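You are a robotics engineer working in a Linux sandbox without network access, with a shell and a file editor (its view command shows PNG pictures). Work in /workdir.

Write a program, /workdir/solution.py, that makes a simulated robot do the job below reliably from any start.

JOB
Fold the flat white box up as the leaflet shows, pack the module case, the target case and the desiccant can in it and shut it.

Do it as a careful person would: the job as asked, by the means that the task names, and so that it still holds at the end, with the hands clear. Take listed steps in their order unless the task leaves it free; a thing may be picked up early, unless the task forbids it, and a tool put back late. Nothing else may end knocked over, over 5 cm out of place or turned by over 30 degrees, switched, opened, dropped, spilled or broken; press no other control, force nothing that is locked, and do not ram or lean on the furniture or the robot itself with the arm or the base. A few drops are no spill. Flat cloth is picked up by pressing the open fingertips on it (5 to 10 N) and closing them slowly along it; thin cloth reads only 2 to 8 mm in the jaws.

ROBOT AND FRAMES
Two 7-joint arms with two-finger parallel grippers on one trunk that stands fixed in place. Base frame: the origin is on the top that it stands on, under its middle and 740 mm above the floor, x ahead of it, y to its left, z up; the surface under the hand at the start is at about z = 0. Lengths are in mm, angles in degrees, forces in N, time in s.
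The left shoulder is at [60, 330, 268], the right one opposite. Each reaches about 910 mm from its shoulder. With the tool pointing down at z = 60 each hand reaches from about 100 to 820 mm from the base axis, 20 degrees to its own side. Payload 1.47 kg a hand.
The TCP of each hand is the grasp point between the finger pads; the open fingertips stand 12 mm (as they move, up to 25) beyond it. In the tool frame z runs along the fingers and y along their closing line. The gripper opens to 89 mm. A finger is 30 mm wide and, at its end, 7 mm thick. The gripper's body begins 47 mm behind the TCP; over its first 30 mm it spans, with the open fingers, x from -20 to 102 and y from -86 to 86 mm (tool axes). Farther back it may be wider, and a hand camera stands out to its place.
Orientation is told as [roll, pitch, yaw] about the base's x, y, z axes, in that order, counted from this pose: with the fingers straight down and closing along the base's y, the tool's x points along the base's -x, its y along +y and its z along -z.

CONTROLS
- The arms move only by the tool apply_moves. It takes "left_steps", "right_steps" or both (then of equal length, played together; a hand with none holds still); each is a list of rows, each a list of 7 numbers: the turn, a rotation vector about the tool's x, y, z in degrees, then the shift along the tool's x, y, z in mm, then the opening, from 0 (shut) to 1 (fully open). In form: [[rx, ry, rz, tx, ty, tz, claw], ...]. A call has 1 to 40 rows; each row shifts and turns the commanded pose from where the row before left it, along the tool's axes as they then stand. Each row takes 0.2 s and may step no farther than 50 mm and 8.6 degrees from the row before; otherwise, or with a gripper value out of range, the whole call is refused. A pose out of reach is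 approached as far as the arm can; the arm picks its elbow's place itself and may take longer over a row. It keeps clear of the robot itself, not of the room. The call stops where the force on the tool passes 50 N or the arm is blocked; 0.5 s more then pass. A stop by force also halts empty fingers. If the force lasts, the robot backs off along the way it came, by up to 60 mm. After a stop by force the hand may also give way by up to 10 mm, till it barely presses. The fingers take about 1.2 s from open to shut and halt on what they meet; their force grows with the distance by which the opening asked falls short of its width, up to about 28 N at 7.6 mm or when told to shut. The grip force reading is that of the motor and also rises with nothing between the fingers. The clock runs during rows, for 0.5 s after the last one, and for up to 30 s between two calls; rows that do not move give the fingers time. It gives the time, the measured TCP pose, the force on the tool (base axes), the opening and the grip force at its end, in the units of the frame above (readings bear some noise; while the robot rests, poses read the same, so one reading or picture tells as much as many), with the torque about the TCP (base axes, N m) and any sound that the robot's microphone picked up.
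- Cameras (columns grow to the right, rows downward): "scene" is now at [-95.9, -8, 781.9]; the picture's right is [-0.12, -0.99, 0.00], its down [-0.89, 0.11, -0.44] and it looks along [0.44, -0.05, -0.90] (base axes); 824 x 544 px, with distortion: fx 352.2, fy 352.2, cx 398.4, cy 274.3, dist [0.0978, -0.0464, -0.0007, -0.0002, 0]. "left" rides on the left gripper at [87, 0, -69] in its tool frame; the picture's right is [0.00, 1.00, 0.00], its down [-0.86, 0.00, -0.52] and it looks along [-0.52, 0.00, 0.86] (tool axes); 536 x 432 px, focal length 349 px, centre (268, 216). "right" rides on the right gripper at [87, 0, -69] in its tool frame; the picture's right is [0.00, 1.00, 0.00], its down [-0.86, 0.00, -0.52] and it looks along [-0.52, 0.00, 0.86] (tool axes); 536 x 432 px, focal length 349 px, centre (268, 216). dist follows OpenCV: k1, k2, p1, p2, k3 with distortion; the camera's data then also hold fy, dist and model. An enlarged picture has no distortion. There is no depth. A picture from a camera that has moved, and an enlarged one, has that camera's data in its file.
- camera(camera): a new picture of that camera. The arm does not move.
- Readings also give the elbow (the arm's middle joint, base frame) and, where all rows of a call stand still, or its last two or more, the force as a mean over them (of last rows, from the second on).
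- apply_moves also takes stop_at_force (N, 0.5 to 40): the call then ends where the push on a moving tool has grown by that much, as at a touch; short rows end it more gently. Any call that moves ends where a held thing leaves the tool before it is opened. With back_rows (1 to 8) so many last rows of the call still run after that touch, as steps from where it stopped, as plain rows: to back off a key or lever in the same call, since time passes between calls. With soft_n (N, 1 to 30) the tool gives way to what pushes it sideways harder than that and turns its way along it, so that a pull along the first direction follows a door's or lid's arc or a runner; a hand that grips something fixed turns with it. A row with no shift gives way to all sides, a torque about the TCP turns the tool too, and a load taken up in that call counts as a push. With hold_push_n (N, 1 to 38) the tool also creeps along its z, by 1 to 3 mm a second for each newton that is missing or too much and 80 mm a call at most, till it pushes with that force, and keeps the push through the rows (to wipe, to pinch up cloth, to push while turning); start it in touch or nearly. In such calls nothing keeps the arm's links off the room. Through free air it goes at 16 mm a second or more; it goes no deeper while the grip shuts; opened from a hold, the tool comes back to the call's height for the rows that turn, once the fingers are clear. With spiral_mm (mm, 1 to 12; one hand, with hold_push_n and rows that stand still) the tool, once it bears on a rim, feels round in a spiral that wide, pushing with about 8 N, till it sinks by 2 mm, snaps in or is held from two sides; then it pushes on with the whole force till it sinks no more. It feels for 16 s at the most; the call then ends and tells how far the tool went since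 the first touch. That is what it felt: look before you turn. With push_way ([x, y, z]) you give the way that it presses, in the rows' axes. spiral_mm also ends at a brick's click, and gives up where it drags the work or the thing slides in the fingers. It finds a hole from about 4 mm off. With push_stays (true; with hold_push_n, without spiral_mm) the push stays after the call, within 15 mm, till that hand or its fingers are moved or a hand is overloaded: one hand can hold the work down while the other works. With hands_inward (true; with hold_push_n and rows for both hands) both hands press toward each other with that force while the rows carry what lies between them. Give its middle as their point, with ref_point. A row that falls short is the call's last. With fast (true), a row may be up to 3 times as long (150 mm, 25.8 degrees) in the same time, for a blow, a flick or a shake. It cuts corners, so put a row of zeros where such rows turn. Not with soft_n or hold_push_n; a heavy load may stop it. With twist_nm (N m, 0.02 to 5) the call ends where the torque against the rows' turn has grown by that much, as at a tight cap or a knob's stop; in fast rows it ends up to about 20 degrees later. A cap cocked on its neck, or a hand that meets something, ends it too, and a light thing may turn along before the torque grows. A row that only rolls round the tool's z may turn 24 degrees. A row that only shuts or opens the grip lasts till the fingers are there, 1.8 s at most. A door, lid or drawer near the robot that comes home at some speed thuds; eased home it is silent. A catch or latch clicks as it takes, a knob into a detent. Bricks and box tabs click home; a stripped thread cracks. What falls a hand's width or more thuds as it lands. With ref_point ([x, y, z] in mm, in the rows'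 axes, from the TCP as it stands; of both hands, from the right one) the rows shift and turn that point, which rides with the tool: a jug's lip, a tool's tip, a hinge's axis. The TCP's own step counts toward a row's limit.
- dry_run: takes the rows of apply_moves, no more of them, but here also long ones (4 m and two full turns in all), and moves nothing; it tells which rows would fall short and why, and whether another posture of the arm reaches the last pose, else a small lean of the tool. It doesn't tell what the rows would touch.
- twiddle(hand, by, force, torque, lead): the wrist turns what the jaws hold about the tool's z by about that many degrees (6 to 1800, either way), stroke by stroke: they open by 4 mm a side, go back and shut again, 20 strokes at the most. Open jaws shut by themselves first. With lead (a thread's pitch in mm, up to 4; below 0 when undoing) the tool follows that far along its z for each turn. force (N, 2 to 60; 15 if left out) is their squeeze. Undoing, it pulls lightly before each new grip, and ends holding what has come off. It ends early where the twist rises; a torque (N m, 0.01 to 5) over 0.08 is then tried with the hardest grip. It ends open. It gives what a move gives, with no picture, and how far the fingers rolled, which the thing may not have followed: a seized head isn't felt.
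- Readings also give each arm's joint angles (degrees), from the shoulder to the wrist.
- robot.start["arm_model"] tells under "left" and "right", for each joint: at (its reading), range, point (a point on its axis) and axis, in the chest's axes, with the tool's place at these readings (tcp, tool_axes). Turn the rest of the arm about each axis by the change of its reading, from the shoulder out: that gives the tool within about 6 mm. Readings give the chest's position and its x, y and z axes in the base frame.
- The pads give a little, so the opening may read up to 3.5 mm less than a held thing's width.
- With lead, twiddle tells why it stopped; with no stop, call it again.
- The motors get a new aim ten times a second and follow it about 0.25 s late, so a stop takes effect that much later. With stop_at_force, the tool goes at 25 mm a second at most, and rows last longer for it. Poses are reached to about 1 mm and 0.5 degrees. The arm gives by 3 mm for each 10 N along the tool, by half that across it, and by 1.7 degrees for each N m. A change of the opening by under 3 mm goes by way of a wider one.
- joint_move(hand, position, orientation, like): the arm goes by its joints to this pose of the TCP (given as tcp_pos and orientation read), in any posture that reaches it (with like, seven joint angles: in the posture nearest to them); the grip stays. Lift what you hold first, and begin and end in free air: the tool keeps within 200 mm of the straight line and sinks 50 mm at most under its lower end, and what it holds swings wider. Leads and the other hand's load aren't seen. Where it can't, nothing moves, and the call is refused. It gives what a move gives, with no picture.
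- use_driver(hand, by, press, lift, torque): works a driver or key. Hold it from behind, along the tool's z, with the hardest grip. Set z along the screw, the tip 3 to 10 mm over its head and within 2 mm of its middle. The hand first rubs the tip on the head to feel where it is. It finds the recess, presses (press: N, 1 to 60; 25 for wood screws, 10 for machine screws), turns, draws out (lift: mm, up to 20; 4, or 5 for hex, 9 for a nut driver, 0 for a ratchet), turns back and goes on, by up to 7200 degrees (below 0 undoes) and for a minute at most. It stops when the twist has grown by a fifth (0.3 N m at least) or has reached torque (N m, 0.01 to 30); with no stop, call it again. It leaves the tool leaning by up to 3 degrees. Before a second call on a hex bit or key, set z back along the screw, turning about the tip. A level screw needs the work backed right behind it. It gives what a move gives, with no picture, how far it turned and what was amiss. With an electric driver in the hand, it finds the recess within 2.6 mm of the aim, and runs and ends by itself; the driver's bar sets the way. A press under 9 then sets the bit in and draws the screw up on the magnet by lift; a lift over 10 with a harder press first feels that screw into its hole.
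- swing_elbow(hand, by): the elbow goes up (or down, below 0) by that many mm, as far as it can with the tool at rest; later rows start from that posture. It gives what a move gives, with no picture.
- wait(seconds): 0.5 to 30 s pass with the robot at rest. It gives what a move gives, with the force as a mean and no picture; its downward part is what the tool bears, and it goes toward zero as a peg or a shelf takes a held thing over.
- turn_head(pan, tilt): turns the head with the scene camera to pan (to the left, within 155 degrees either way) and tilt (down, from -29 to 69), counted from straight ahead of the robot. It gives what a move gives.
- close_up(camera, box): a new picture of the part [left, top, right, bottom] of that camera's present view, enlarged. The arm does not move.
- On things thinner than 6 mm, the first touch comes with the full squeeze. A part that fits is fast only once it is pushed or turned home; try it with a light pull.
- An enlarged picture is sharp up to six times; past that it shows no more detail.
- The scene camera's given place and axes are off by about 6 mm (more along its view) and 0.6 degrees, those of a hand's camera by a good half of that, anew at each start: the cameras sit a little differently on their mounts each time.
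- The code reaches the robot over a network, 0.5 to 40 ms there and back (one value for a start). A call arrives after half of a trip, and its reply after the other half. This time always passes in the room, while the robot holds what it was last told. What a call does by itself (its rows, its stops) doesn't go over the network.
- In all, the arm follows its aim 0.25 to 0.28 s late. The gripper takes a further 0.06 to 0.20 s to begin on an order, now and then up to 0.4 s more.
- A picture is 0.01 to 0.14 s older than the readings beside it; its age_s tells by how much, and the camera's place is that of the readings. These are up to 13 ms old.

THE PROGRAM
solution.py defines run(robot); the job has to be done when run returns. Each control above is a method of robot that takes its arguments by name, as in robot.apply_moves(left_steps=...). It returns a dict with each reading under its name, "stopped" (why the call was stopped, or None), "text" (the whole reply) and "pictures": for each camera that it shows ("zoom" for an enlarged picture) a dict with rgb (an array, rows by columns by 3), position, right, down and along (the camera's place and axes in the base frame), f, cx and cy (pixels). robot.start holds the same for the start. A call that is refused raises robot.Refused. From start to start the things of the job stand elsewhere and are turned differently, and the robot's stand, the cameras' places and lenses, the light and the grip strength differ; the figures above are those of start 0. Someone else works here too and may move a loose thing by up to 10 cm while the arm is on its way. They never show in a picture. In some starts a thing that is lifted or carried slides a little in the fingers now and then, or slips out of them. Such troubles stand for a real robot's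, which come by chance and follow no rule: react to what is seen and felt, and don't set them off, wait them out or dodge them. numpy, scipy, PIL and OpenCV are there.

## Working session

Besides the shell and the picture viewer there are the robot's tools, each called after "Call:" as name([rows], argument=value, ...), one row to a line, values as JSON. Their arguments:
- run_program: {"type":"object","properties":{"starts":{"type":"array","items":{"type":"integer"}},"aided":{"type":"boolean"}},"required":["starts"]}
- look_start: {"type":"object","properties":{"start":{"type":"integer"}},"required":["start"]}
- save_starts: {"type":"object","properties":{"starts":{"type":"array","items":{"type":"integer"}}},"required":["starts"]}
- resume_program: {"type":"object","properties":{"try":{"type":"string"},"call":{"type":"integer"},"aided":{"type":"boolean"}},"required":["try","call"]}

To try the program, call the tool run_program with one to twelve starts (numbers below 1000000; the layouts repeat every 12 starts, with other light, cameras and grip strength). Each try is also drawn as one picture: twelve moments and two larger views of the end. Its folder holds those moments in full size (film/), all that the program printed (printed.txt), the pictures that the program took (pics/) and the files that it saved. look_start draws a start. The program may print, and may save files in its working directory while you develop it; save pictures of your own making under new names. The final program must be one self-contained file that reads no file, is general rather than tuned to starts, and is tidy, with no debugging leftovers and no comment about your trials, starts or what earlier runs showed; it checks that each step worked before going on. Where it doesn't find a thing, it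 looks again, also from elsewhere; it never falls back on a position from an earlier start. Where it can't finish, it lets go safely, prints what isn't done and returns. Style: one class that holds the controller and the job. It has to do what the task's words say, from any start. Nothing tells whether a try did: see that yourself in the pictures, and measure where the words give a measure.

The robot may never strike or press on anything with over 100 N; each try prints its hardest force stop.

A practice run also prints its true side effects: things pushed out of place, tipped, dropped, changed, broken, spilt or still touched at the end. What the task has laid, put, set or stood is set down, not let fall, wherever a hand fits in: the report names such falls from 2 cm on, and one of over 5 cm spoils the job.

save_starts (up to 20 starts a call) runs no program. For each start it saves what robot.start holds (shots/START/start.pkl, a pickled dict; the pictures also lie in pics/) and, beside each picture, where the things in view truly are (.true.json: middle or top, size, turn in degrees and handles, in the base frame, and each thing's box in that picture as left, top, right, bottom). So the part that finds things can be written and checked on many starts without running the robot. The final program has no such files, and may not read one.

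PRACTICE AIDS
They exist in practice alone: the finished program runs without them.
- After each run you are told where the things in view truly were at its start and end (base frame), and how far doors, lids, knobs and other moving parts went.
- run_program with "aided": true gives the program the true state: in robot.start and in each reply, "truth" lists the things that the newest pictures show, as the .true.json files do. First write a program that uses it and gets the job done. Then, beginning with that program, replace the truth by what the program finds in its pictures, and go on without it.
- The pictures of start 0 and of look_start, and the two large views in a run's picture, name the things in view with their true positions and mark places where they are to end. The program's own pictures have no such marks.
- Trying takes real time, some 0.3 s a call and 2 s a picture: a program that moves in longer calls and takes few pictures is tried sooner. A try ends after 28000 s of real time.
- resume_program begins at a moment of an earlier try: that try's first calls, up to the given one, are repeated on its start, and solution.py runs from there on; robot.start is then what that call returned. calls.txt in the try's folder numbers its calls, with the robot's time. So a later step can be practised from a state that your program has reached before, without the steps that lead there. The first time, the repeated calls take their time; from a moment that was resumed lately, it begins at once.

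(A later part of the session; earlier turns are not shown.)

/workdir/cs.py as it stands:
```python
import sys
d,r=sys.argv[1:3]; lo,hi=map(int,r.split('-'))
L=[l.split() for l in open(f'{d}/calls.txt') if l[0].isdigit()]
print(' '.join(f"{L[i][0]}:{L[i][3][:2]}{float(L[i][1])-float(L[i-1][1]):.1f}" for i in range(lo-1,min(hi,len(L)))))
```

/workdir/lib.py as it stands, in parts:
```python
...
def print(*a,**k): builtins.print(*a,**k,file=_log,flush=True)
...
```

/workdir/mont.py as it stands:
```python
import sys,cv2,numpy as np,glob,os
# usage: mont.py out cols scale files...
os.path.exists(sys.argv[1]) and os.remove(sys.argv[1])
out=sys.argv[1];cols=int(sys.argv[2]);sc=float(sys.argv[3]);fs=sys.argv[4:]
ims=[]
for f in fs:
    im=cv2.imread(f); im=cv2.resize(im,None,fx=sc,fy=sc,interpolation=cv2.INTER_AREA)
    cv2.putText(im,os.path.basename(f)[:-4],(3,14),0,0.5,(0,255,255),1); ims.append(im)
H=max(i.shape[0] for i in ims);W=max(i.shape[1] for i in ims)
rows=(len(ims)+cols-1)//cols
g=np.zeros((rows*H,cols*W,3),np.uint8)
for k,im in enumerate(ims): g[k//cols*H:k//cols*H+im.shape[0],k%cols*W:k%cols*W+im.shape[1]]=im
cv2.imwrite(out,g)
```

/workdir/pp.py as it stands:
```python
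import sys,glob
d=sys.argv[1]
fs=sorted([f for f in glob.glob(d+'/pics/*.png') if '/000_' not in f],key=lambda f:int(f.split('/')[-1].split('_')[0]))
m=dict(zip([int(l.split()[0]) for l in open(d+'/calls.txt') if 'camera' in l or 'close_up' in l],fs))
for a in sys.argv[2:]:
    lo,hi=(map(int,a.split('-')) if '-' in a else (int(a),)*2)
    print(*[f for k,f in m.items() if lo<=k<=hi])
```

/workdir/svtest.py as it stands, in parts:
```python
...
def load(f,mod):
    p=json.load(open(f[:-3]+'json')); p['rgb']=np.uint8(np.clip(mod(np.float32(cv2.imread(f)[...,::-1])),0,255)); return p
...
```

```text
truly, at the start (base frame, mm): flat white box middle [176.0, 149.0, 2.0], turned -161.0 degrees; module case middle [510.0, -83.0, 10.0], turned 142.0 degrees; flat white box inside top [177.0, 148.0, 3.0], turned -161.0 degrees; target case middle [387.0, -248.0, 11.0], turned 95.0 degrees; leaflet middle [491.0, 257.0, 133.0], turned -95.0 degrees; flat white box left back ear middle [309.0, 89.0, 2.0], turned to 0.0 degrees (shut 90.0, open 0.0); hex key middle [499.0, -152.0, 1.0], turned -78.0 degrees; flat white box left lid wing middle [333.0, -8.0, 2.0], turned to 0.0 degrees (shut 90.0, open 0.0); flat white box left side middle [276.0, 184.0, 2.0], turned to 0.0 degrees (shut 90.0, open 0.0); flat white box back wall middle [209.0, 54.0, 2.0], turned to -0.0 degrees (shut 90.0, open 0.0); flat white box left front ear middle [242.0, 281.0, 2.0], turned to 0.0 degrees (shut 90.0, open 0.0); flat white box lid middle [241.0, -37.0, 2.0], turned to 0.0 degrees (shut 90.0, open 0.0); hex key middle [291.0, -229.0, 2.0], turned -135.0 degrees; flat white box lid flap middle [271.0, -123.0, 2.0], turned to 0.0 degrees (shut 90.0, open 0.0); flat white box front wall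 middle [143.0, 245.0, 2.0], turned to -0.0 degrees (shut 90.0, open 0.0); flat white box wall top middle [135.0, 267.0, 2.0], turned to 0.0 degrees (shut 90.0, open 0.0)
truly, at the end (base frame, mm): flat white box middle [254.0, 0.0, 2.0], turned 0.0 degrees; module case middle [218.0, 4.0, 13.0], turned 90.0 degrees; flat white box inside top [254.0, 1.0, 3.0], turned 0.0 degrees; target case middle [291.0, -18.0, 14.0], turned 89.0 degrees; desiccant can middle [291.0, 47.0, 17.0], turned 26.0 degrees; hex key middle [291.0, -229.0, 2.0], turned -135.0 degrees; leaflet middle [491.0, 257.0, 133.0], turned -95.0 degrees; flat white box wall top middle [253.0, -79.0, 41.0], turned to 84.0 degrees (shut 90.0, open 0.0); flat white box right front ear middle [316.0, -79.0, 21.0], turned to 89.5 degrees (shut 90.0, open 0.0); flat white box front wall middle [253.0, -82.0, 21.0], turned to 89.2 degrees (shut 90.0, open 0.0); flat white box lid flap middle [253.0, -72.0, 26.0], turned to 89.7 degrees (shut 90.0, open 0.0); flat white box inner wall middle [253.0, -75.0, 22.0], turned to 94.9 degrees (shut 90.0, open 0.0); hex key middle [499.0, -152.0, 1.0], turned -78.0 degrees; flat white box right lid wing middle [334.0, 2.0, 26.0], turned to 98.3 degrees (shut 90.0, open 0.0); flat white box right side middle [341.0, -1.0, 21.0], turned to 88.8 degrees (shut 90.0, open 0.0); flat white box lid middle [254.0, 5.0, 41.0], turned to 90.3 degrees (shut 90.0, open 0.0)
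truly, parts that move: flat white box left back ear turns from 90 (shut) to 0 (open) degrees: 0 at the start, -5.4 to 146.4 on the way, 89.5 at the end; flat white box left lid wing turns from 90 (shut) to 0 (open) degrees: 0 at the start, 0 to 172 on the way, 100.5 at the end; flat white box left side turns from 90 (shut) to 0 (open) degrees: 0 at the start, 0 to 136.9 on the way, 88.8 at the end; flat white box back wall turns from 90 (shut) to 0 (open) degrees: -0 at the start, -2.4 to 90.6 on the way, 89.6 at the end; flat white box left front ear turns from 90 (shut) to 0 (open) degrees: 0 at the start, -5.4 to 146 on the way, 89.5 at the end; flat white box lid turns from 90 (shut) to 0 (open) degrees: 0 at the start, -3.5 to 90.3 on the way, 90.3 at the end; flat white box lid flap turns from 90 (shut) to 0 (open) degrees: 0 at the start, -0.8 to 110.7 on the way, 89.7 at the end; flat white box front wall turns from 90 (shut) to 0 (open) degrees: -0 at the start, -0.1 to 94 on the way, 89.2 at the end
The box is folded, packed and shut.

start 87: the program ran to its end; ended at 1172 s after 742 calls; force stops 0; side effects: none; picture: runs/074_start87/film.png
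truly, at the start (base frame, mm): flat white box middle [214.0, -83.0, 2.0], turned 35.0 degrees; module case middle [507.0, -382.0, 12.0], turned -86.0 degrees; flat white box inside top [213.0, -81.0, 3.0], turned 35.0 degrees; target case middle [227.0, -336.0, 13.0], turned -117.0 degrees; desiccant can middle [185.0, -421.0, 14.0], turned -39.0 degrees; leaflet middle [498.0, 105.0, 133.0], turned -82.0 degrees; flat white box right front ear middle [360.0, -106.0, 2.0], turned to 0.0 degrees (shut 90.0, open 0.0); flat white box right side middle [301.0, -22.0, 2.0], turned to 0.0 degrees (shut 90.0, open 0.0); flat white box front wall middle [272.0, -166.0, 2.0], turned to -0.0 degrees (shut 90.0, open 0.0); flat white box wall top middle [285.0, -185.0, 2.0], turned to 0.0 degrees (shut 90.0, open 0.0); flat white box inner wall middle [298.0, -203.0, 2.0], turned to 0.0 degrees (shut 90.0, open 0.0); flat white box right back ear middle [243.0, 60.0, 2.0], turned to 0.0 degrees (shut 90.0, open 0.0); hex key middle [482.0, -310.0, 1.0], turned -97.0 degrees; test socket middle [182.0, -879.0, 6.0], turned -84.0 degrees; flat white box back wall middle [156.0, 0.0, 2.0], turned to -0.0 degrees (shut 90.0, open 0.0); test socket middle [100.0, -879.0, 6.0], turned -95.0 degrees
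truly, at the end (base frame, mm): flat white box middle [256.0, 0.0, 2.0], turned 0.0 degrees; flat white box inside top [256.0, 2.0, 3.0], turned 0.0 degrees; target case middle [293.0, -17.0, 14.0], turned -90.0 degrees; desiccant can middle [294.0, 46.0, 17.0], turned -38.0 degrees; flat white box wall top middle [256.0, -78.0, 41.0], turned to 84.5 degrees (shut 90.0, open 0.0); hex key middle [259.0, -312.0, 1.0], turned -104.0 degrees; flat white box front wall middle [256.0, -81.0, 21.0], turned to 89.2 degrees (shut 90.0, open 0.0); flat white box inner wall middle [256.0, -74.0, 22.0], turned to 94.4 degrees (shut 90.0, open 0.0); flat white box lid flap middle [256.0, -70.0, 25.0], turned to 86.0 degrees (shut 90.0, open 0.0); flat white box right side middle [343.0, 0.0, 21.0], turned to 89.0 degrees (shut 90.0, open 0.0); flat white box right lid wing middle [335.0, 5.0, 26.0], turned to 100.2 degrees (shut 90.0, open 0.0); flat white box lid middle [256.0, 7.0, 40.0], turned to 93.2 degrees (shut 90.0, open 0.0); flat white box right back ear middle [320.0, 79.0, 21.0], turned to 89.4 degrees (shut 90.0, open 0.0); leaflet middle [498.0, 105.0, 133.0], turned -82.0 degrees; flat white box back wall middle [256.0, 83.0, 21.0], turned to 86.8 degrees (shut 90.0, open 0.0); flat white box left lid wing middle [177.0, 5.0, 26.0], turned to 102.3 degrees (shut 90.0, open 0.0)
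truly, parts that move: flat white box right front ear turns from 90 (shut) to 0 (open) degrees: 0 at the start, -5.3 to 137.2 on the way, 89.5 at the end; flat white box right side turns from 90 (shut) to 0 (open) degrees: 0 at the start, -0.1 to 136.8 on the way, 89 at the end; flat white box front wall turns from 90 (shut) to 0 (open) degrees: -0 at the start, -0.1 to 93.7 on the way, 89.2 at the end; flat white box wall top turns from 90 (shut) to 0 (open) degrees: 0 at the start, 0 to 125.8 on the way, 84.5 at the end; flat white box inner wall turns from 90 (shut) to 0 (open) degrees: 0 at the start, -3.6 to 109.4 on the way, 94.4 at the end; flat white box right back ear turns from 90 (shut) to 0 (open) degrees: 0 at the start, -5.3 to 146.5 on the way, 89.4 at the end; flat white box back wall turns from 90 (shut) to 0 (open) degrees: -0 at the start, -2.1 to 90.7 on the way, 86.8 at the end; flat white box right lid wing turns from 90 (shut) to 0 (open) degrees: 0 at the start, -0.2 to 172 on the way, 100.2 at the end
The box is folded, packed and shut.

start 88: the program ran to its end; ended at 1207 s after 766 calls; force stops 0; side effects: none; picture: runs/074_start88/film.png
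truly, at the start (base frame, mm): flat white box middle [159.0, 160.0, 2.0], turned 18.0 degrees; module case middle [597.0, -381.0, 10.0], turned 93.0 degrees; flat white box inside top [159.0, 162.0, 3.0], turned 18.0 degrees; target case middle [460.0, -285.0, 13.0], turned -125.0 degrees; desiccant can middle [459.0, -373.0, 14.0], turned 17.0 degrees; leaflet middle [514.0, 74.0, 133.0], turned -95.0 degrees; flat white box right front ear middle [291.0, 95.0, 2.0], turned to 0.0 degrees (shut 90.0, open 0.0); hex key middle [259.0, -312.0, 2.0], turned -104.0 degrees; flat white box right side middle [261.0, 192.0, 2.0], turned to 0.0 degrees (shut 90.0, open 0.0); flat white box inner wall middle [204.0, 20.0, 2.0], turned to 0.0 degrees (shut 90.0, open 0.0); hex key middle [478.0, -217.0, 1.0], turned -100.0 degrees; flat white box wall top middle [197.0, 42.0, 2.0], turned to 0.0 degrees (shut 90.0, open 0.0); flat white box front wall middle [190.0, 64.0, 2.0], turned to -0.0 degrees (shut 90.0, open 0.0); flat white box right back ear middle [230.0, 288.0, 2.0], turned to 0.0 degrees (shut 90.0, open 0.0)
truly, at the end (base frame, mm): flat white box middle [253.0, -1.0, 2.0], turned 0.0 degrees; target case middle [292.0, -15.0, 14.0], turned -90.0 degrees; desiccant can middle [290.0, 51.0, 17.0], turned 17.0 degrees; flat white box wall top middle [253.0, -79.0, 41.0], turned to 83.9 degrees (shut 90.0, open 0.0); hex key middle [259.0, -312.0, 2.0], turned -104.0 degrees; flat white box front wall middle [253.0, -83.0, 21.0], turned to 89.2 degrees (shut 90.0, open 0.0); flat white box inner wall middle [253.0, -76.0, 22.0], turned to 95.0 degrees (shut 90.0, open 0.0); flat white box lid flap middle [253.0, -72.0, 26.0], turned to 88.0 degrees (shut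 90.0, open 0.0); hex key middle [478.0, -217.0, 1.0], turned -100.0 degrees; flat white box right lid wing middle [332.0, 3.0, 26.0], turned to 102.5 degrees (shut 90.0, open 0.0); flat white box right side middle [340.0, -1.0, 21.0], turned to 88.8 degrees (shut 90.0, open 0.0); flat white box lid middle [253.0, 5.0, 41.0], turned to 91.6 degrees (shut 90.0, open 0.0); flat white box right back ear middle [317.0, 78.0, 21.0], turned to 89.3 degrees (shut 90.0, open 0.0); flat white box back wall middle [253.0, 81.0, 21.0], turned to 88.3 degrees (shut 90.0, open 0.0); flat white box left side middle [166.0, -1.0, 21.0], turned to 88.8 degrees (shut 90.0, open 0.0); leaflet middle [514.0, 74.0, 133.0], turned -95.0 degrees
truly, parts that move: flat white box right front ear turns from 90 (shut) to 0 (open) degrees: 0 at the start, -3.6 to 145.9 on the way, 89.5 at the end; flat white box right side turns from 90 (shut) to 0 (open) degrees: 0 at the start, 0 to 136 on the way, 88.8 at the end; flat white box inner wall turns from 90 (shut) to 0 (open) degrees: 0 at the start, -4 to 108.8 on the way, 95 at the end; flat white box wall top turns from 90 (shut) to 0 (open) degrees: 0 at the start, 0 to 122.2 on the way, 83.9 at the end; flat white box front wall turns from 90 (shut) to 0 (open) degrees: -0 at the start, -0.1 to 94.1 on the way, 89.2 at the end; flat white box right back ear turns from 90 (shut) to 0 (open) degrees: 0 at the start, -3.6 to 143.4 on the way, 89.3 at the end; flat white box right lid wing turns from 90 (shut) to 0 (open) degrees: 0 at the start, 0 to 172 on the way, 102.5 at the end; flat white box back wall turns from 90 (shut) to 0 (open) degrees: -0 at the start, -2.1 to 90.7 on the way, 88.3 at the end
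The box is folded, packed and shut.

start 89: the program ran to its end; ended at 1163 s after 729 calls; force stops 0; side effects: none; picture: runs/074_start89/film.png
truly, at the start (base frame, mm): flat white box middle [151.0, 62.0, 2.0], turned 4.0 degrees; module case middle [413.0, -608.0, 10.0], turned -53.0 degrees; flat white box inside top [151.0, 63.0, 3.0], turned 4.0 degrees; target case middle [367.0, -454.0, 11.0], turned -54.0 degrees; desiccant can middle [248.0, -412.0, 16.0], turned 45.0 degrees; leaflet middle [507.0, 48.0, 133.0], turned -96.0 degrees; flat white box right front ear middle [264.0, -33.0, 2.0], turned to 0.0 degrees (shut 90.0, open 0.0); flat white box right side middle [257.0, 69.0, 2.0], turned to 0.0 degrees (shut 90.0, open 0.0); test socket middle [182.0, -979.0, 6.0], turned -84.0 degrees; flat white box wall top middle [160.0, -62.0, 2.0], turned to 0.0 degrees (shut 90.0, open 0.0); flat white box inner wall middle [162.0, -85.0, 2.0], turned to 0.0 degrees (shut 90.0, open 0.0); flat white box front wall middle [158.0, -39.0, 2.0], turned to -0.0 degrees (shut 90.0, open 0.0); hex key middle [259.0, -412.0, 2.0], turned -104.0 degrees; flat white box right back ear middle [249.0, 170.0, 2.0], turned to 0.0 degrees (shut 90.0, open 0.0)
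truly, at the end (base frame, mm): flat white box middle [256.0, 0.0, 2.0], turned 0.0 degrees; module case middle [219.0, 6.0, 13.0], turned -90.0 degrees; flat white box inside top [256.0, 1.0, 3.0], turned 0.0 degrees; target case middle [293.0, -14.0, 14.0], turned -90.0 degrees; desiccant can middle [294.0, 47.0, 17.0], turned 11.0 degrees; flat white box wall top middle [255.0, -79.0, 41.0], turned to 84.5 degrees (shut 90.0, open 0.0); flat white box front wall middle [255.0, -82.0, 21.0], turned to 89.2 degrees (shut 90.0, open 0.0); flat white box inner wall middle [255.0, -75.0, 22.0], turned to 94.4 degrees (shut 90.0, open 0.0); flat white box lid flap middle [255.0, -71.0, 26.0], turned to 86.3 degrees (shut 90.0, open 0.0); flat white box right side middle [343.0, -1.0, 21.0], turned to 88.9 degrees (shut 90.0, open 0.0); flat white box right lid wing middle [335.0, 4.0, 27.0], turned to 102.3 degrees (shut 90.0, open 0.0); flat white box lid middle [256.0, 7.0, 41.0], turned to 92.9 degrees (shut 90.0, open 0.0); flat white box right back ear middle [321.0, 78.0, 21.0], turned to 89.4 degrees (shut 90.0, open 0.0); flat white box back wall middle [256.0, 82.0, 21.0], turned to 86.8 degrees (shut 90.0, open 0.0); flat white box left lid wing middle [177.0, 5.0, 27.0], turned to 102.3 degrees (shut 90.0, open 0.0); flat white box left side middle [169.0, 0.0, 21.0], turned to 88.9 degrees (shut 90.0, open 0.0)
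truly, parts that move: flat white box right front ear turns from 90 (shut) to 0 (open) degrees: 0 at the start, -2.6 to 139.3 on the way, 89.5 at the end; flat white box right side turns from 90 (shut) to 0 (open) degrees: 0 at the start, 0 to 135.6 on the way, 88.9 at the end; flat white box wall top turns from 90 (shut) to 0 (open) degrees: 0 at the start, 0 to 122.5 on the way, 84.5 at the end; flat white box inner wall turns from 90 (shut) to 0 (open) degrees: 0 at the start, -6.9 to 108.3 on the way, 94.4 at the end; flat white box front wall turns from 90 (shut) to 0 (open) degrees: -0 at the start, -0.1 to 93.4 on the way, 89.2 at the end; flat white box right back ear turns from 90 (shut) to 0 (open) degrees: 0 at the start, -2.6 to 143.7 on the way, 89.4 at the end; flat white box right lid wing turns from 90 (shut) to 0 (open) degrees: 0 at the start, 0 to 172 on the way, 102.3 at the end; flat white box lid flap turns from 90 (shut) to 0 (open) degrees: 0 at the start, -0.1 to 105.9 on the way, 86.3 at the end
The box is folded, packed and shut.

start 91: the program ran to its end; ended at 1149 s after 750 calls; force stops 0; side effects: none; picture: runs/074_start91/film.png
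truly, at the start (base frame, mm): flat white box middle [215.0, 29.0, 2.0], turned 167.0 degrees; module case middle [397.0, -433.0, 10.0], turned 74.0 degrees; flat white box inside top [214.0, 27.0, 3.0], turned 167.0 degrees; target case middle [289.0, -375.0, 11.0], turned -14.0 degrees; desiccant can middle [332.0, -225.0, 14.0], turned -134.0 degrees; leaflet middle [504.0, -22.0, 133.0], turned -93.0 degrees; flat white box left side middle [318.0, 6.0, 2.0], turned to 0.0 degrees (shut 90.0, open 0.0); flat white box left back ear middle [296.0, -92.0, 2.0], turned to 0.0 degrees (shut 90.0, open 0.0); flat white box left front ear middle [340.0, 106.0, 2.0], turned to 0.0 degrees (shut 90.0, open 0.0); hex key middle [259.0, -412.0, 2.0], turned -104.0 degrees; hex key middle [499.0, -352.0, 1.0], turned -78.0 degrees; flat white box left lid wing middle [266.0, -187.0, 2.0], turned to 0.0 degrees (shut 90.0, open 0.0); flat white box back wall middle [193.0, -70.0, 2.0], turned to -0.0 degrees (shut 90.0, open 0.0); flat white box front wall middle [237.0, 128.0, 2.0], turned to -0.0 degrees (shut 90.0, open 0.0); flat white box wall top middle [242.0, 150.0, 2.0], turned to 0.0 degrees (shut 90.0, open 0.0); flat white box inner wall middle [247.0, 172.0, 2.0], turned to 0.0 degrees (shut 90.0, open 0.0)
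truly, at the end (base frame, mm): flat white box middle [254.0, 0.0, 2.0], turned 0.0 degrees; flat white box inside top [254.0, 2.0, 3.0], turned 0.0 degrees; target case middle [291.0, -18.0, 14.0], turned -90.0 degrees; desiccant can middle [291.0, 47.0, 17.0], turned -119.0 degrees; flat white box wall top middle [254.0, -78.0, 41.0], turned to 85.0 degrees (shut 90.0, open 0.0); flat white box front wall middle [254.0, -82.0, 21.0], turned to 89.2 degrees (shut 90.0, open 0.0); flat white box inner wall middle [254.0, -75.0, 22.0], turned to 93.9 degrees (shut 90.0, open 0.0); flat white box lid flap middle [254.0, -70.0, 26.0], turned to 86.3 degrees (shut 90.0, open 0.0); flat white box right side middle [341.0, 1.0, 21.0], turned to 88.9 degrees (shut 90.0, open 0.0); flat white box right lid wing middle [334.0, 5.0, 26.0], turned to 99.8 degrees (shut 90.0, open 0.0); flat white box lid middle [254.0, 7.0, 41.0], turned to 92.9 degrees (shut 90.0, open 0.0); hex key middle [258.0, -412.0, 2.0], turned -103.0 degrees; leaflet middle [504.0, -22.0, 133.0], turned -93.0 degrees; flat white box right back ear middle [318.0, 79.0, 21.0], turned to 89.3 degrees (shut 90.0, open 0.0); flat white box back wall middle [254.0, 83.0, 21.0], turned to 86.8 degrees (shut 90.0, open 0.0); flat white box left lid wing middle [175.0, 4.0, 26.0], turned to 100.1 degrees (shut 90.0, open 0.0)
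truly, parts that move: flat white box left side turns from 90 (shut) to 0 (open) degrees: 0 at the start, 0 to 136.4 on the way, 88.9 at the end; flat white box left back ear turns from 90 (shut) to 0 (open) degrees: 0 at the start, -4.3 to 147.6 on the way, 89.3 at the end; flat white box left front ear turns from 90 (shut) to 0 (open) degrees: 0 at the start, -4.3 to 145.1 on the way, 89.5 at the end; flat white box left lid wing turns from 90 (shut) to 0 (open) degrees: 0 at the start, 0 to 172 on the way, 100.1 at the end; flat white box back wall turns from 90 (shut) to 0 (open) degrees: -0 at the start, -1.5 to 90.7 on the way, 86.8 at the end; flat white box front wall turns from 90 (shut) to 0 (open) degrees: -0 at the start, -0.1 to 93.2 on the way, 89.2 at the end; flat white box wall top turns from 90 (shut) to 0 (open) degrees: 0 at the start, 0 to 122 on the way, 85 at the end; flat white box inner wall turns from 90 (shut) to 0 (open) degrees: 0 at the start, -3.3 to 108.9 on the way, 93.9 at the end
Beginning a step anew because the right hand was held up: stopped in row 3 (right hand): the held thing left the tool; the commanded pose is now the measured one.
The box is folded, packed and shut.

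start 92: the program ran to its end; ended at 1164 s after 728 calls; force stops 0; side effects: none; picture: runs/074_start92/film.png
truly, at the start (base frame, mm): flat white box middle [164.0, 176.0, 2.0], turned 174.0 degrees; module case middle [374.0, -217.0, 10.0], turned -60.0 degrees; flat white box inside top [163.0, 174.0, 3.0], turned 174.0 degrees; target case middle [432.0, -399.0, 11.0], turned 115.0 degrees; desiccant can middle [530.0, -240.0, 15.0], turned 120.0 degrees; leaflet middle [498.0, 138.0, 133.0], turned -86.0 degrees; flat white box left back ear middle [259.0, 65.0, 2.0], turned to 0.0 degrees (shut 90.0, open 0.0); hex key middle [494.0, -199.0, 1.0], turned -47.0 degrees; hex key middle [259.0, -262.0, 2.0], turned -104.0 degrees; flat white box left side middle [269.0, 165.0, 2.0], turned to 0.0 degrees (shut 90.0, open 0.0); flat white box left lid wing middle [239.0, -33.0, 2.0], turned to 0.0 degrees (shut 90.0, open 0.0); flat white box left front ear middle [280.0, 267.0, 2.0], turned to 0.0 degrees (shut 90.0, open 0.0); flat white box back wall middle [153.0, 75.0, 2.0], turned to -0.0 degrees (shut 90.0, open 0.0); flat white box lid middle [143.0, -21.0, 2.0], turned to 0.0 degrees (shut 90.0, open 0.0); flat white box lid flap middle [134.0, -112.0, 2.0], turned to 0.0 degrees (shut 90.0, open 0.0); flat white box front wall middle [174.0, 276.0, 2.0], turned to -0.0 degrees (shut 90.0, open 0.0)
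truly, at the end (base frame, mm): flat white box middle [255.0, -1.0, 2.0], turned 0.0 degrees; flat white box inside top [255.0, 1.0, 3.0], turned 0.0 degrees; target case middle [292.0, -14.0, 14.0], turned 90.0 degrees; desiccant can middle [292.0, 48.0, 17.0], turned 102.0 degrees; hex key middle [259.0, -262.0, 2.0], turned -104.0 degrees; flat white box wall top middle [254.0, -79.0, 41.0], turned to 85.4 degrees (shut 90.0, open 0.0); flat white box front wall middle [254.0, -83.0, 21.0], turned to 89.2 degrees (shut 90.0, open 0.0); flat white box lid flap middle [254.0, -71.0, 26.0], turned to 86.4 degrees (shut 90.0, open 0.0); flat white box inner wall middle [254.0, -76.0, 22.0], turned to 93.5 degrees (shut 90.0, open 0.0); hex key middle [494.0, -199.0, 1.0], turned -47.0 degrees; flat white box right side middle [341.0, -1.0, 21.0], turned to 88.9 degrees (shut 90.0, open 0.0); flat white box right lid wing middle [334.0, 3.0, 27.0], turned to 100.0 degrees (shut 90.0, open 0.0); leaflet middle [498.0, 138.0, 133.0], turned -86.0 degrees; flat white box lid middle [255.0, 6.0, 41.0], turned to 92.8 degrees (shut 90.0, open 0.0); flat white box right back ear middle [319.0, 78.0, 21.0], turned to 89.3 degrees (shut 90.0, open 0.0); flat white box back wall middle [255.0, 82.0, 21.0], turned to 86.8 degrees (shut 90.0, open 0.0)
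truly, parts that move: flat white box left back ear turns from 90 (shut) to 0 (open) degrees: 0 at the start, -0.6 to 147.4 on the way, 89.3 at the end; flat white box left side turns from 90 (shut) to 0 (open) degrees: 0 at the start, 0 to 134.5 on the way, 88.9 at the end; flat white box left lid wing turns from 90 (shut) to 0 (open) degrees: 0 at the start, 0 to 172 on the way, 102.3 at the end; flat white box left front ear turns from 90 (shut) to 0 (open) degrees: 0 at the start, -0.6 to 147 on the way, 89.5 at the end; flat white box back wall turns from 90 (shut) to 0 (open) degrees: -0 at the start, -2 to 90.6 on the way, 86.8 at the end; flat white box lid turns from 90 (shut) to 0 (open) degrees: 0 at the start, -3.4 to 92.8 on the way, 92.8 at the end; flat white box lid flap turns from 90 (shut) to 0 (open) degrees: 0 at the start, -0.4 to 109.6 on the way, 86.4 at the end; flat white box front wall turns from 90 (shut) to 0 (open) degrees: -0 at the start, -0 to 93.7 on the way, 89.2 at the end
The box is folded, packed and shut.

start 93: the program ran to its end; ended at 1265 s after 824 calls; force stops 0; side effects: none; picture: runs/074_start93/film.png
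truly, at the start (base frame, mm): flat white box middle [177.0, 50.0, 2.0], turned 47.0 degrees; module case middle [452.0, -344.0, 10.0], turned 175.0 degrees; flat white box inside top [176.0, 51.0, 3.0], turned 47.0 degrees; target case middle [250.0, -393.0, 11.0], turned 74.0 degrees; desiccant can middle [585.0, -246.0, 14.0], turned 151.0 degrees; hex key middle [499.0, -152.0, 1.0], turned -78.0 degrees; leaflet middle [510.0, 189.0, 133.0], turned -91.0 degrees; flat white box inner wall middle [284.0, -51.0, 2.0], turned to 0.0 degrees (shut 90.0, open 0.0); flat white box right front ear middle [324.0, 57.0, 2.0], turned to 0.0 degrees (shut 90.0, open 0.0); flat white box wall top middle [267.0, -35.0, 2.0], turned to 0.0 degrees (shut 90.0, open 0.0); flat white box front wall middle [251.0, -20.0, 2.0], turned to -0.0 degrees (shut 90.0, open 0.0); hex key middle [259.0, -212.0, 2.0], turned -104.0 degrees; flat white box right side middle [250.0, 127.0, 2.0], turned to 0.0 degrees (shut 90.0, open 0.0); flat white box left front ear middle [179.0, -97.0, 2.0], turned to 0.0 degrees (shut 90.0, open 0.0); flat white box left side middle [104.0, -27.0, 2.0], turned to 0.0 degrees (shut 90.0, open 0.0); test socket middle [182.0, -779.0, 6.0], turned -84.0 degrees
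truly, at the end (base frame, mm): flat white box middle [255.0, 0.0, 2.0], turned 0.0 degrees; flat white box inside top [255.0, 2.0, 3.0], turned 0.0 degrees; target case middle [293.0, -17.0, 14.0], turned 90.0 degrees; desiccant can middle [294.0, 48.0, 17.0], turned -149.0 degrees; hex key middle [257.0, -233.0, 2.0], turned -105.0 degrees; flat white box wall top middle [255.0, -78.0, 41.0], turned to 85.8 degrees (shut 90.0, open 0.0); flat white box front wall middle [255.0, -82.0, 21.0], turned to 89.2 degrees (shut 90.0, open 0.0); flat white box lid flap middle [255.0, -71.0, 26.0], turned to 89.5 degrees (shut 90.0, open 0.0); flat white box inner wall middle [255.0, -75.0, 22.0], turned to 93.2 degrees (shut 90.0, open 0.0); leaflet middle [510.0, 189.0, 133.0], turned -91.0 degrees; hex key middle [499.0, -152.0, 1.0], turned -78.0 degrees; flat white box right lid wing middle [334.0, 3.0, 26.0], turned to 100.3 degrees (shut 90.0, open 0.0); flat white box right side middle [342.0, 0.0, 21.0], turned to 88.8 degrees (shut 90.0, open 0.0); flat white box lid middle [255.0, 6.0, 41.0], turned to 90.4 degrees (shut 90.0, open 0.0); flat white box right back ear middle [319.0, 79.0, 21.0], turned to 89.4 degrees (shut 90.0, open 0.0); flat white box back wall middle [255.0, 82.0, 21.0], turned to 89.4 degrees (shut 90.0, open 0.0)
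truly, parts that move: flat white box inner wall turns from 90 (shut) to 0 (open) degrees: 0 at the start, -3.8 to 109.1 on the way, 93.2 at the end; flat white box right front ear turns from 90 (shut) to 0 (open) degrees: 0 at the start, -4.1 to 142.7 on the way, 89.5 at the end; flat white box wall top turns from 90 (shut) to 0 (open) degrees: 0 at the start, 0 to 126.8 on the way, 85.8 at the end; flat white box front wall turns from 90 (shut) to 0 (open) degrees: -0 at the start, -0 to 93.5 on the way, 89.2 at the end; flat white box right side turns from 90 (shut) to 0 (open) degrees: 0 at the start, 0 to 136.2 on the way, 88.8 at the end; flat white box left front ear turns from 90 (shut) to 0 (open) degrees: 0 at the start, -5 to 149 on the way, 89.5 at the end; flat white box left side turns from 90 (shut) to 0 (open) degrees: 0 at the start, 0 to 136.7 on the way, 88.8 at the end; flat white box right back ear turns from 90 (shut) to 0 (open) degrees: 0 at the start, -4.1 to 143.8 on the way, 89.4 at the end
Beginning a step anew because the doubled wing is not between the fingers.
The box is folded, packed and shut.

start 94: the program ran to its end; ended at 1277 s after 821 calls; force stops 0; side effects: none; picture: runs/074_start94/film.png
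truly, at the start (base frame, mm): flat white box middle [214.0, 250.0, 2.0], turned 180.0 degrees; module case middle [420.0, -355.0, 10.0], turned -120.0 degrees; flat white box inside top [214.0, 249.0, 3.0], turned 180.0 degrees; target case middle [187.0, -192.0, 11.0], turned 80.0 degrees; desiccant can middle [362.0, 78.0, 14.0], turned 161.0 degrees; leaflet middle [505.0, 130.0, 133.0], turned -93.0 degrees; hex key middle [499.0, -152.0, 1.0], turned -78.0 degrees; flat white box left back ear middle [319.0, 149.0, 2.0], turned to 0.0 degrees (shut 90.0, open 0.0); hex key middle [259.0, -212.0, 2.0], turned -104.0 degrees; flat white box left side middle [320.0, 250.0, 2.0], turned to 0.0 degrees (shut 90.0, open 0.0); flat white box left lid wing middle [309.0, 50.0, 2.0], turned to 0.0 degrees (shut 90.0, open 0.0); flat white box back wall middle [213.0, 149.0, 2.0], turned to -0.0 degrees (shut 90.0, open 0.0); flat white box lid flap middle [212.0, -38.0, 2.0], turned to 0.0 degrees (shut 90.0, open 0.0); flat white box left front ear middle [321.0, 352.0, 2.0], turned to 0.0 degrees (shut 90.0, open 0.0); flat white box lid middle [213.0, 53.0, 2.0], turned to 0.0 degrees (shut 90.0, open 0.0); flat white box front wall middle [215.0, 352.0, 2.0], turned to -0.0 degrees (shut 90.0, open 0.0)
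truly, at the end (base frame, mm): flat white box middle [256.0, 0.0, 2.0], turned 0.0 degrees; flat white box inside top [256.0, 2.0, 3.0], turned 0.0 degrees; target case middle [293.0, -15.0, 14.0], turned -90.0 degrees; desiccant can middle [293.0, 50.0, 17.0], turned 126.0 degrees; hex key middle [259.0, -212.0, 2.0], turned -104.0 degrees; flat white box wall top middle [256.0, -78.0, 41.0], turned to 85.0 degrees (shut 90.0, open 0.0); flat white box front wall middle [256.0, -82.0, 21.0], turned to 89.2 degrees (shut 90.0, open 0.0); flat white box inner wall middle [256.0, -75.0, 22.0], turned to 93.9 degrees (shut 90.0, open 0.0); flat white box lid flap middle [256.0, -71.0, 25.0], turned to 88.9 degrees (shut 90.0, open 0.0); hex key middle [499.0, -152.0, 1.0], turned -78.0 degrees; flat white box right lid wing middle [335.0, 3.0, 26.0], turned to 100.4 degrees (shut 90.0, open 0.0); flat white box right side middle [343.0, 0.0, 21.0], turned to 88.8 degrees (shut 90.0, open 0.0); flat white box lid middle [256.0, 6.0, 41.0], turned to 90.9 degrees (shut 90.0, open 0.0); leaflet middle [505.0, 130.0, 133.0], turned -93.0 degrees; flat white box right back ear middle [321.0, 78.0, 21.0], turned to 89.4 degrees (shut 90.0, open 0.0); flat white box back wall middle [256.0, 82.0, 21.0], turned to 89.0 degrees (shut 90.0, open 0.0)
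truly, parts that move: flat white box left back ear turns from 90 (shut) to 0 (open) degrees: 0 at the start, -2.6 to 146.1 on the way, 89.4 at the end; flat white box left side turns from 90 (shut) to 0 (open) degrees: 0 at the start, 0 to 135.5 on the way, 88.8 at the end; flat white box left lid wing turns from 90 (shut) to 0 (open) degrees: 0 at the start, 0 to 172 on the way, 103.1 at the end; flat white box back wall turns from 90 (shut) to 0 (open) degrees: -0 at the start, -2.4 to 90.6 on the way, 89 at the end; flat white box lid flap turns from 90 (shut) to 0 (open) degrees: 0 at the start, -0.4 to 111.1 on the way, 88.9 at the end; flat white box left front ear turns from 90 (shut) to 0 (open) degrees: 0 at the start, -2.6 to 149.9 on the way, 89.5 at the end; flat white box lid turns from 90 (shut) to 0 (open) degrees: 0 at the start, -3.4 to 90.9 on the way, 90.9 at the end; flat white box front wall turns from 90 (shut) to 0 (open) degrees: -0 at the start, -0 to 93.6 on the way, 89.2 at the end
Beginning a step anew because the target case is not between the fingers.
The box is folded, packed and shut.

start 95: the program ran to its end; ended at 1176 s after 750 calls; force stops 0; side effects: none; picture: runs/074_start95/film.png
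truly, at the start (base frame, mm): flat white box middle [194.0, 20.0, 2.0], turned 36.0 degrees; module case middle [460.0, -548.0, 10.0], turned 173.0 degrees; flat white box inside top [193.0, 21.0, 3.0], turned 36.0 degrees; target case middle [154.0, -498.0, 11.0], turned 147.0 degrees; desiccant can middle [473.0, -305.0, 15.0], turned 104.0 degrees; leaflet middle [495.0, -37.0, 133.0], turned -83.0 degrees; flat white box right front ear middle [340.0, 0.0, 2.0], turned to 0.0 degrees (shut 90.0, open 0.0); flat white box inner wall middle [281.0, -98.0, 2.0], turned to 0.0 degrees (shut 90.0, open 0.0); flat white box wall top middle [268.0, -80.0, 2.0], turned to 0.0 degrees (shut 90.0, open 0.0); flat white box front wall middle [255.0, -62.0, 2.0], turned to -0.0 degrees (shut 90.0, open 0.0); flat white box right side middle [280.0, 83.0, 2.0], turned to 0.0 degrees (shut 90.0, open 0.0); test socket middle [182.0, -979.0, 6.0], turned -84.0 degrees; test socket middle [100.0, -979.0, 6.0], turned -95.0 degrees; flat white box left front ear middle [170.0, -125.0, 2.0], turned to 0.0 degrees (shut 90.0, open 0.0); hex key middle [259.0, -412.0, 2.0], turned -104.0 degrees; flat white box right back ear middle [220.0, 164.0, 2.0], turned to 0.0 degrees (shut 90.0, open 0.0)
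truly, at the end (base frame, mm): flat white box middle [256.0, 0.0, 2.0], turned 0.0 degrees; flat white box inside top [256.0, 2.0, 3.0], turned 0.0 degrees; target case middle [292.0, -16.0, 14.0], turned 90.0 degrees; desiccant can middle [291.0, 46.0, 17.0], turned 107.0 degrees; flat white box wall top middle [256.0, -79.0, 41.0], turned to 84.6 degrees (shut 90.0, open 0.0); flat white box front wall middle [256.0, -82.0, 21.0], turned to 89.2 degrees (shut 90.0, open 0.0); flat white box inner wall middle [256.0, -75.0, 22.0], turned to 94.4 degrees (shut 90.0, open 0.0); flat white box lid flap middle [256.0, -70.0, 25.0], turned to 86.0 degrees (shut 90.0, open 0.0); leaflet middle [495.0, -37.0, 133.0], turned -83.0 degrees; flat white box right side middle [343.0, 0.0, 21.0], turned to 89.0 degrees (shut 90.0, open 0.0); flat white box right lid wing middle [335.0, 5.0, 26.0], turned to 100.4 degrees (shut 90.0, open 0.0); flat white box lid middle [256.0, 7.0, 40.0], turned to 93.2 degrees (shut 90.0, open 0.0); hex key middle [259.0, -412.0, 2.0], turned -104.0 degrees; flat white box right back ear middle [320.0, 79.0, 21.0], turned to 89.3 degrees (shut 90.0, open 0.0); flat white box back wall middle [256.0, 83.0, 21.0], turned to 86.8 degrees (shut 90.0, open 0.0); flat white box left lid wing middle [177.0, 4.0, 26.0], turned to 102.2 degrees (shut 90.0, open 0.0)
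truly, parts that move: flat white box right front ear turns from 90 (shut) to 0 (open) degrees: 0 at the start, -6.4 to 143.7 on the way, 89.5 at the end; flat white box inner wall turns from 90 (shut) to 0 (open) degrees: 0 at the start, -2.5 to 108.3 on the way, 94.4 at the end; flat white box wall top turns from 90 (shut) to 0 (open) degrees: 0 at the start, 0 to 124.9 on the way, 84.6 at the end; flat white box front wall turns from 90 (shut) to 0 (open) degrees: -0 at the start, -0.2 to 94 on the way, 89.2 at the end; flat white box right side turns from 90 (shut) to 0 (open) degrees: 0 at the start, 0 to 137.3 on the way, 89 at the end; flat white box left front ear turns from 90 (shut) to 0 (open) degrees: 0 at the start, -0.6 to 150.2 on the way, 89.5 at the end; flat white box right back ear turns from 90 (shut) to 0 (open) degrees: 0 at the start, -6.4 to 141.7 on the way, 89.3 at the end; flat white box right lid wing turns from 90 (shut) to 0 (open) degrees: 0 at the start, 0 to 172 on the way, 100.4 at the end
The box is folded, packed and shut.
```

```bash
cd /workdir
cat > ends.py <<'E'
import sys,glob,cv2,numpy as np,json
T=[]
for d in sorted(glob.glob(f'runs/{sys.argv[1]}_*'),key=lambda d:int(d.split('start')[1])):
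    F=sorted(glob.glob(d+'/pics/*right.png'),key=lambda f:int(f.split('/')[-1].split('_')[0]))
    hi=[f for f in F if json.load(open(f[:-3]+'json'))['position'][2]>340]
    ims=[cv2.resize(cv2.imread(f)[40:280,150:400],(135,130),interpolation=cv2.INTER_AREA) for f in hi[-2:]]+[cv2.resize(cv2.imread(F[-1]),(160,130),interpolation=cv2.INTER_AREA)]
    t=np.hstack(ims); cv2.putText(t,d.split('start')[1],(2,14),0,.5,(0,255,255),1); T.append(t)
while len(T)%3: T.append(T[0]*0)
cv2.imwrite('/tmp/m.png',np.vstack([np.hstack(T[i:i+3]) for i in range(0,len(T),3)]))
E
python3 ends.py 074
```

```text
(no output)
```

View /tmp/m.png

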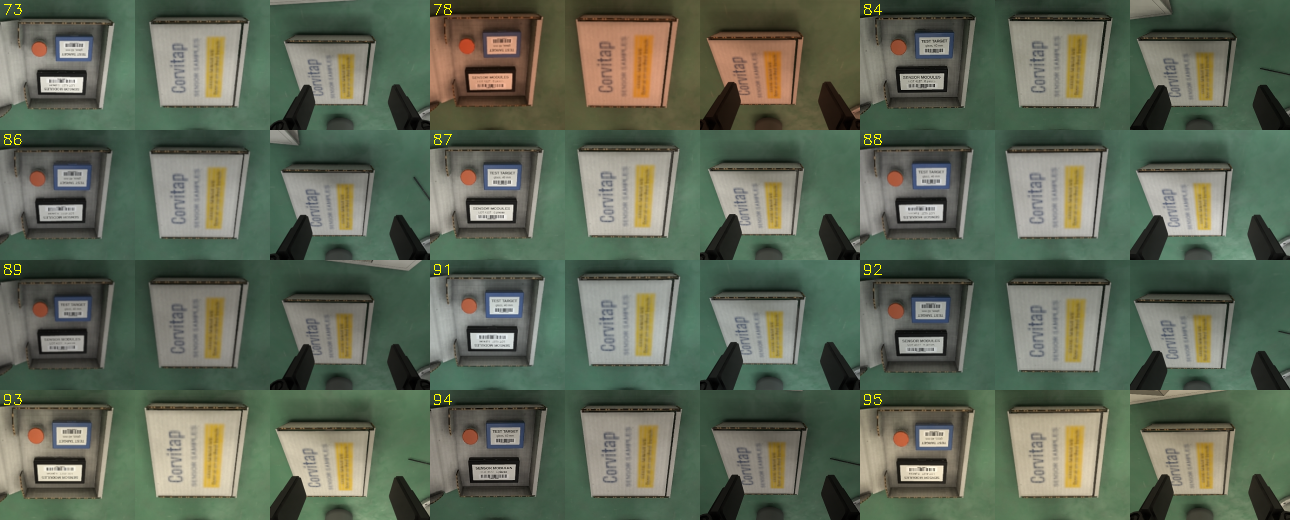

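```bash
cd /workdir && python3 - <<'E'
for s in (93,78,91):
    L=[l.split() for l in open(f'runs/074_start{s}/calls.txt') if l[0].isdigit()]
    print(s,' '.join(f"W{l[0]}" for l in L if l[3]=='wait'))
E
python3 cs.py runs/074_start93 440-580; python3 mont.py /tmp/m.png 4 0.5 $(python3 pp.py runs/074_start93 400-660 | tr ' ' '\n' | grep right | python3 -c "
import sys,json
for f in sys.stdin.read().split():
    if json.load(open(f[:-3]+'json'))['position'][2]>340: print(f)" | head -8)
```

```text
93 W91 W202 W239 W245 W271 W278 W298 W309 W317 W364 W384 W411 W417 W504 W544 W560 W593 W802
78 W90 W208 W243 W249 W277 W283 W303 W313 W321 W367 W387 W413 W419 W437 W471 W489 W531 W750
91 W90 W211 W246 W252 W279 W286 W308 W317 W325 W370 W390 W419 W425 W441 W476 W493 W529 W729
440:ap1.1 441:ap0.7 442:ap1.3 443:ap1.3 444:ap1.4 445:ap1.5 446:ap1.9 447:ap1.4 448:ap1.6 449:ap1.8 450:ap0.9 451:ap1.5 452:ap1.8 453:ap0.9 454:ca0.0 455:ap2.0 456:ap0.9 457:ap1.2 458:ap0.9 459:ca0.0 460:ap1.6 461:ap1.6 462:ap0.9 463:ca0.0 464:ca0.0 465:ap1.8 466:ap1.3 467:ap1.8 468:ap1.1 469:ap0.9 470:ap1.3 471:ap1.4 472:ap0.9 473:ca0.0 474:ap1.6 475:ap1.3 476:ap0.9 477:ca0.0 478:ca0.1 479:ap1.1 480:ap1.4 481:ap1.3 482:ap1.5 483:ap1.3 484:ap1.4 485:ap1.1 486:ap1.1 487:ap1.2 488:ap1.1 489:ap1.1 490:ca0.0 491:ca0.1 492:ap1.5 493:ap1.5 494:ap1.6 495:ap5.7 496:ap2.3 497:ap2.8 498:ap1.7 499:ap2.1 500:ap1.7 501:ap1.5 502:ap1.7 503:ap1.1 504:wa4.5 505:ap2.1 506:ap2.1 507:ap1.6 508:ap2.1 509:ap1.3 510:ap1.3 511:ap1.6 512:ap1.3 513:ap0.9 514:ca0.0 515:ap1.7 516:ap1.3 517:ap0.9 518:ca0.0 519:ca0.0 520:ap1.2 521:ap1.3 522:ap1.4 523:ap1.3 524:ap1.5 525:ap1.5 526:ap1.6 527:ap1.1 528:ap1.1 529:ap1.1 530:ap1.1 531:ap1.2 532:ap1.1 533:ap1.1 534:ca0.0 535:ca0.1 536:ap1.5 537:ap1.6 538:ap1.5 539:ap5.7 540:ap4.1 541:ap1.8 542:ap1.1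 543:ap4.9 544:wa4.5 545:ap2.0 546:ap1.1 547:ap0.9 548:ap1.5 549:ap1.6 550:ap1.5 551:ap5.7 552:ap3.5 553:ap2.8 554:ap2.3 555:ap1.6 556:ap1.7 557:ap1.5 558:ap1.7 559:ap5.5 560:wa4.5 561:ap2.2 562:ap2.1 563:ap1.7 564:ap2.7 565:ap1.4 566:ap1.5 567:ap1.5 568:ap1.3 569:ap1.0 570:ca0.0 571:ap1.7 572:ap1.4 573:ap1.0 574:ca0.0 575:ca0.0 576:ap1.2 577:ap1.3 578:ap1.3 579:ap1.6 580:ap1.5
```

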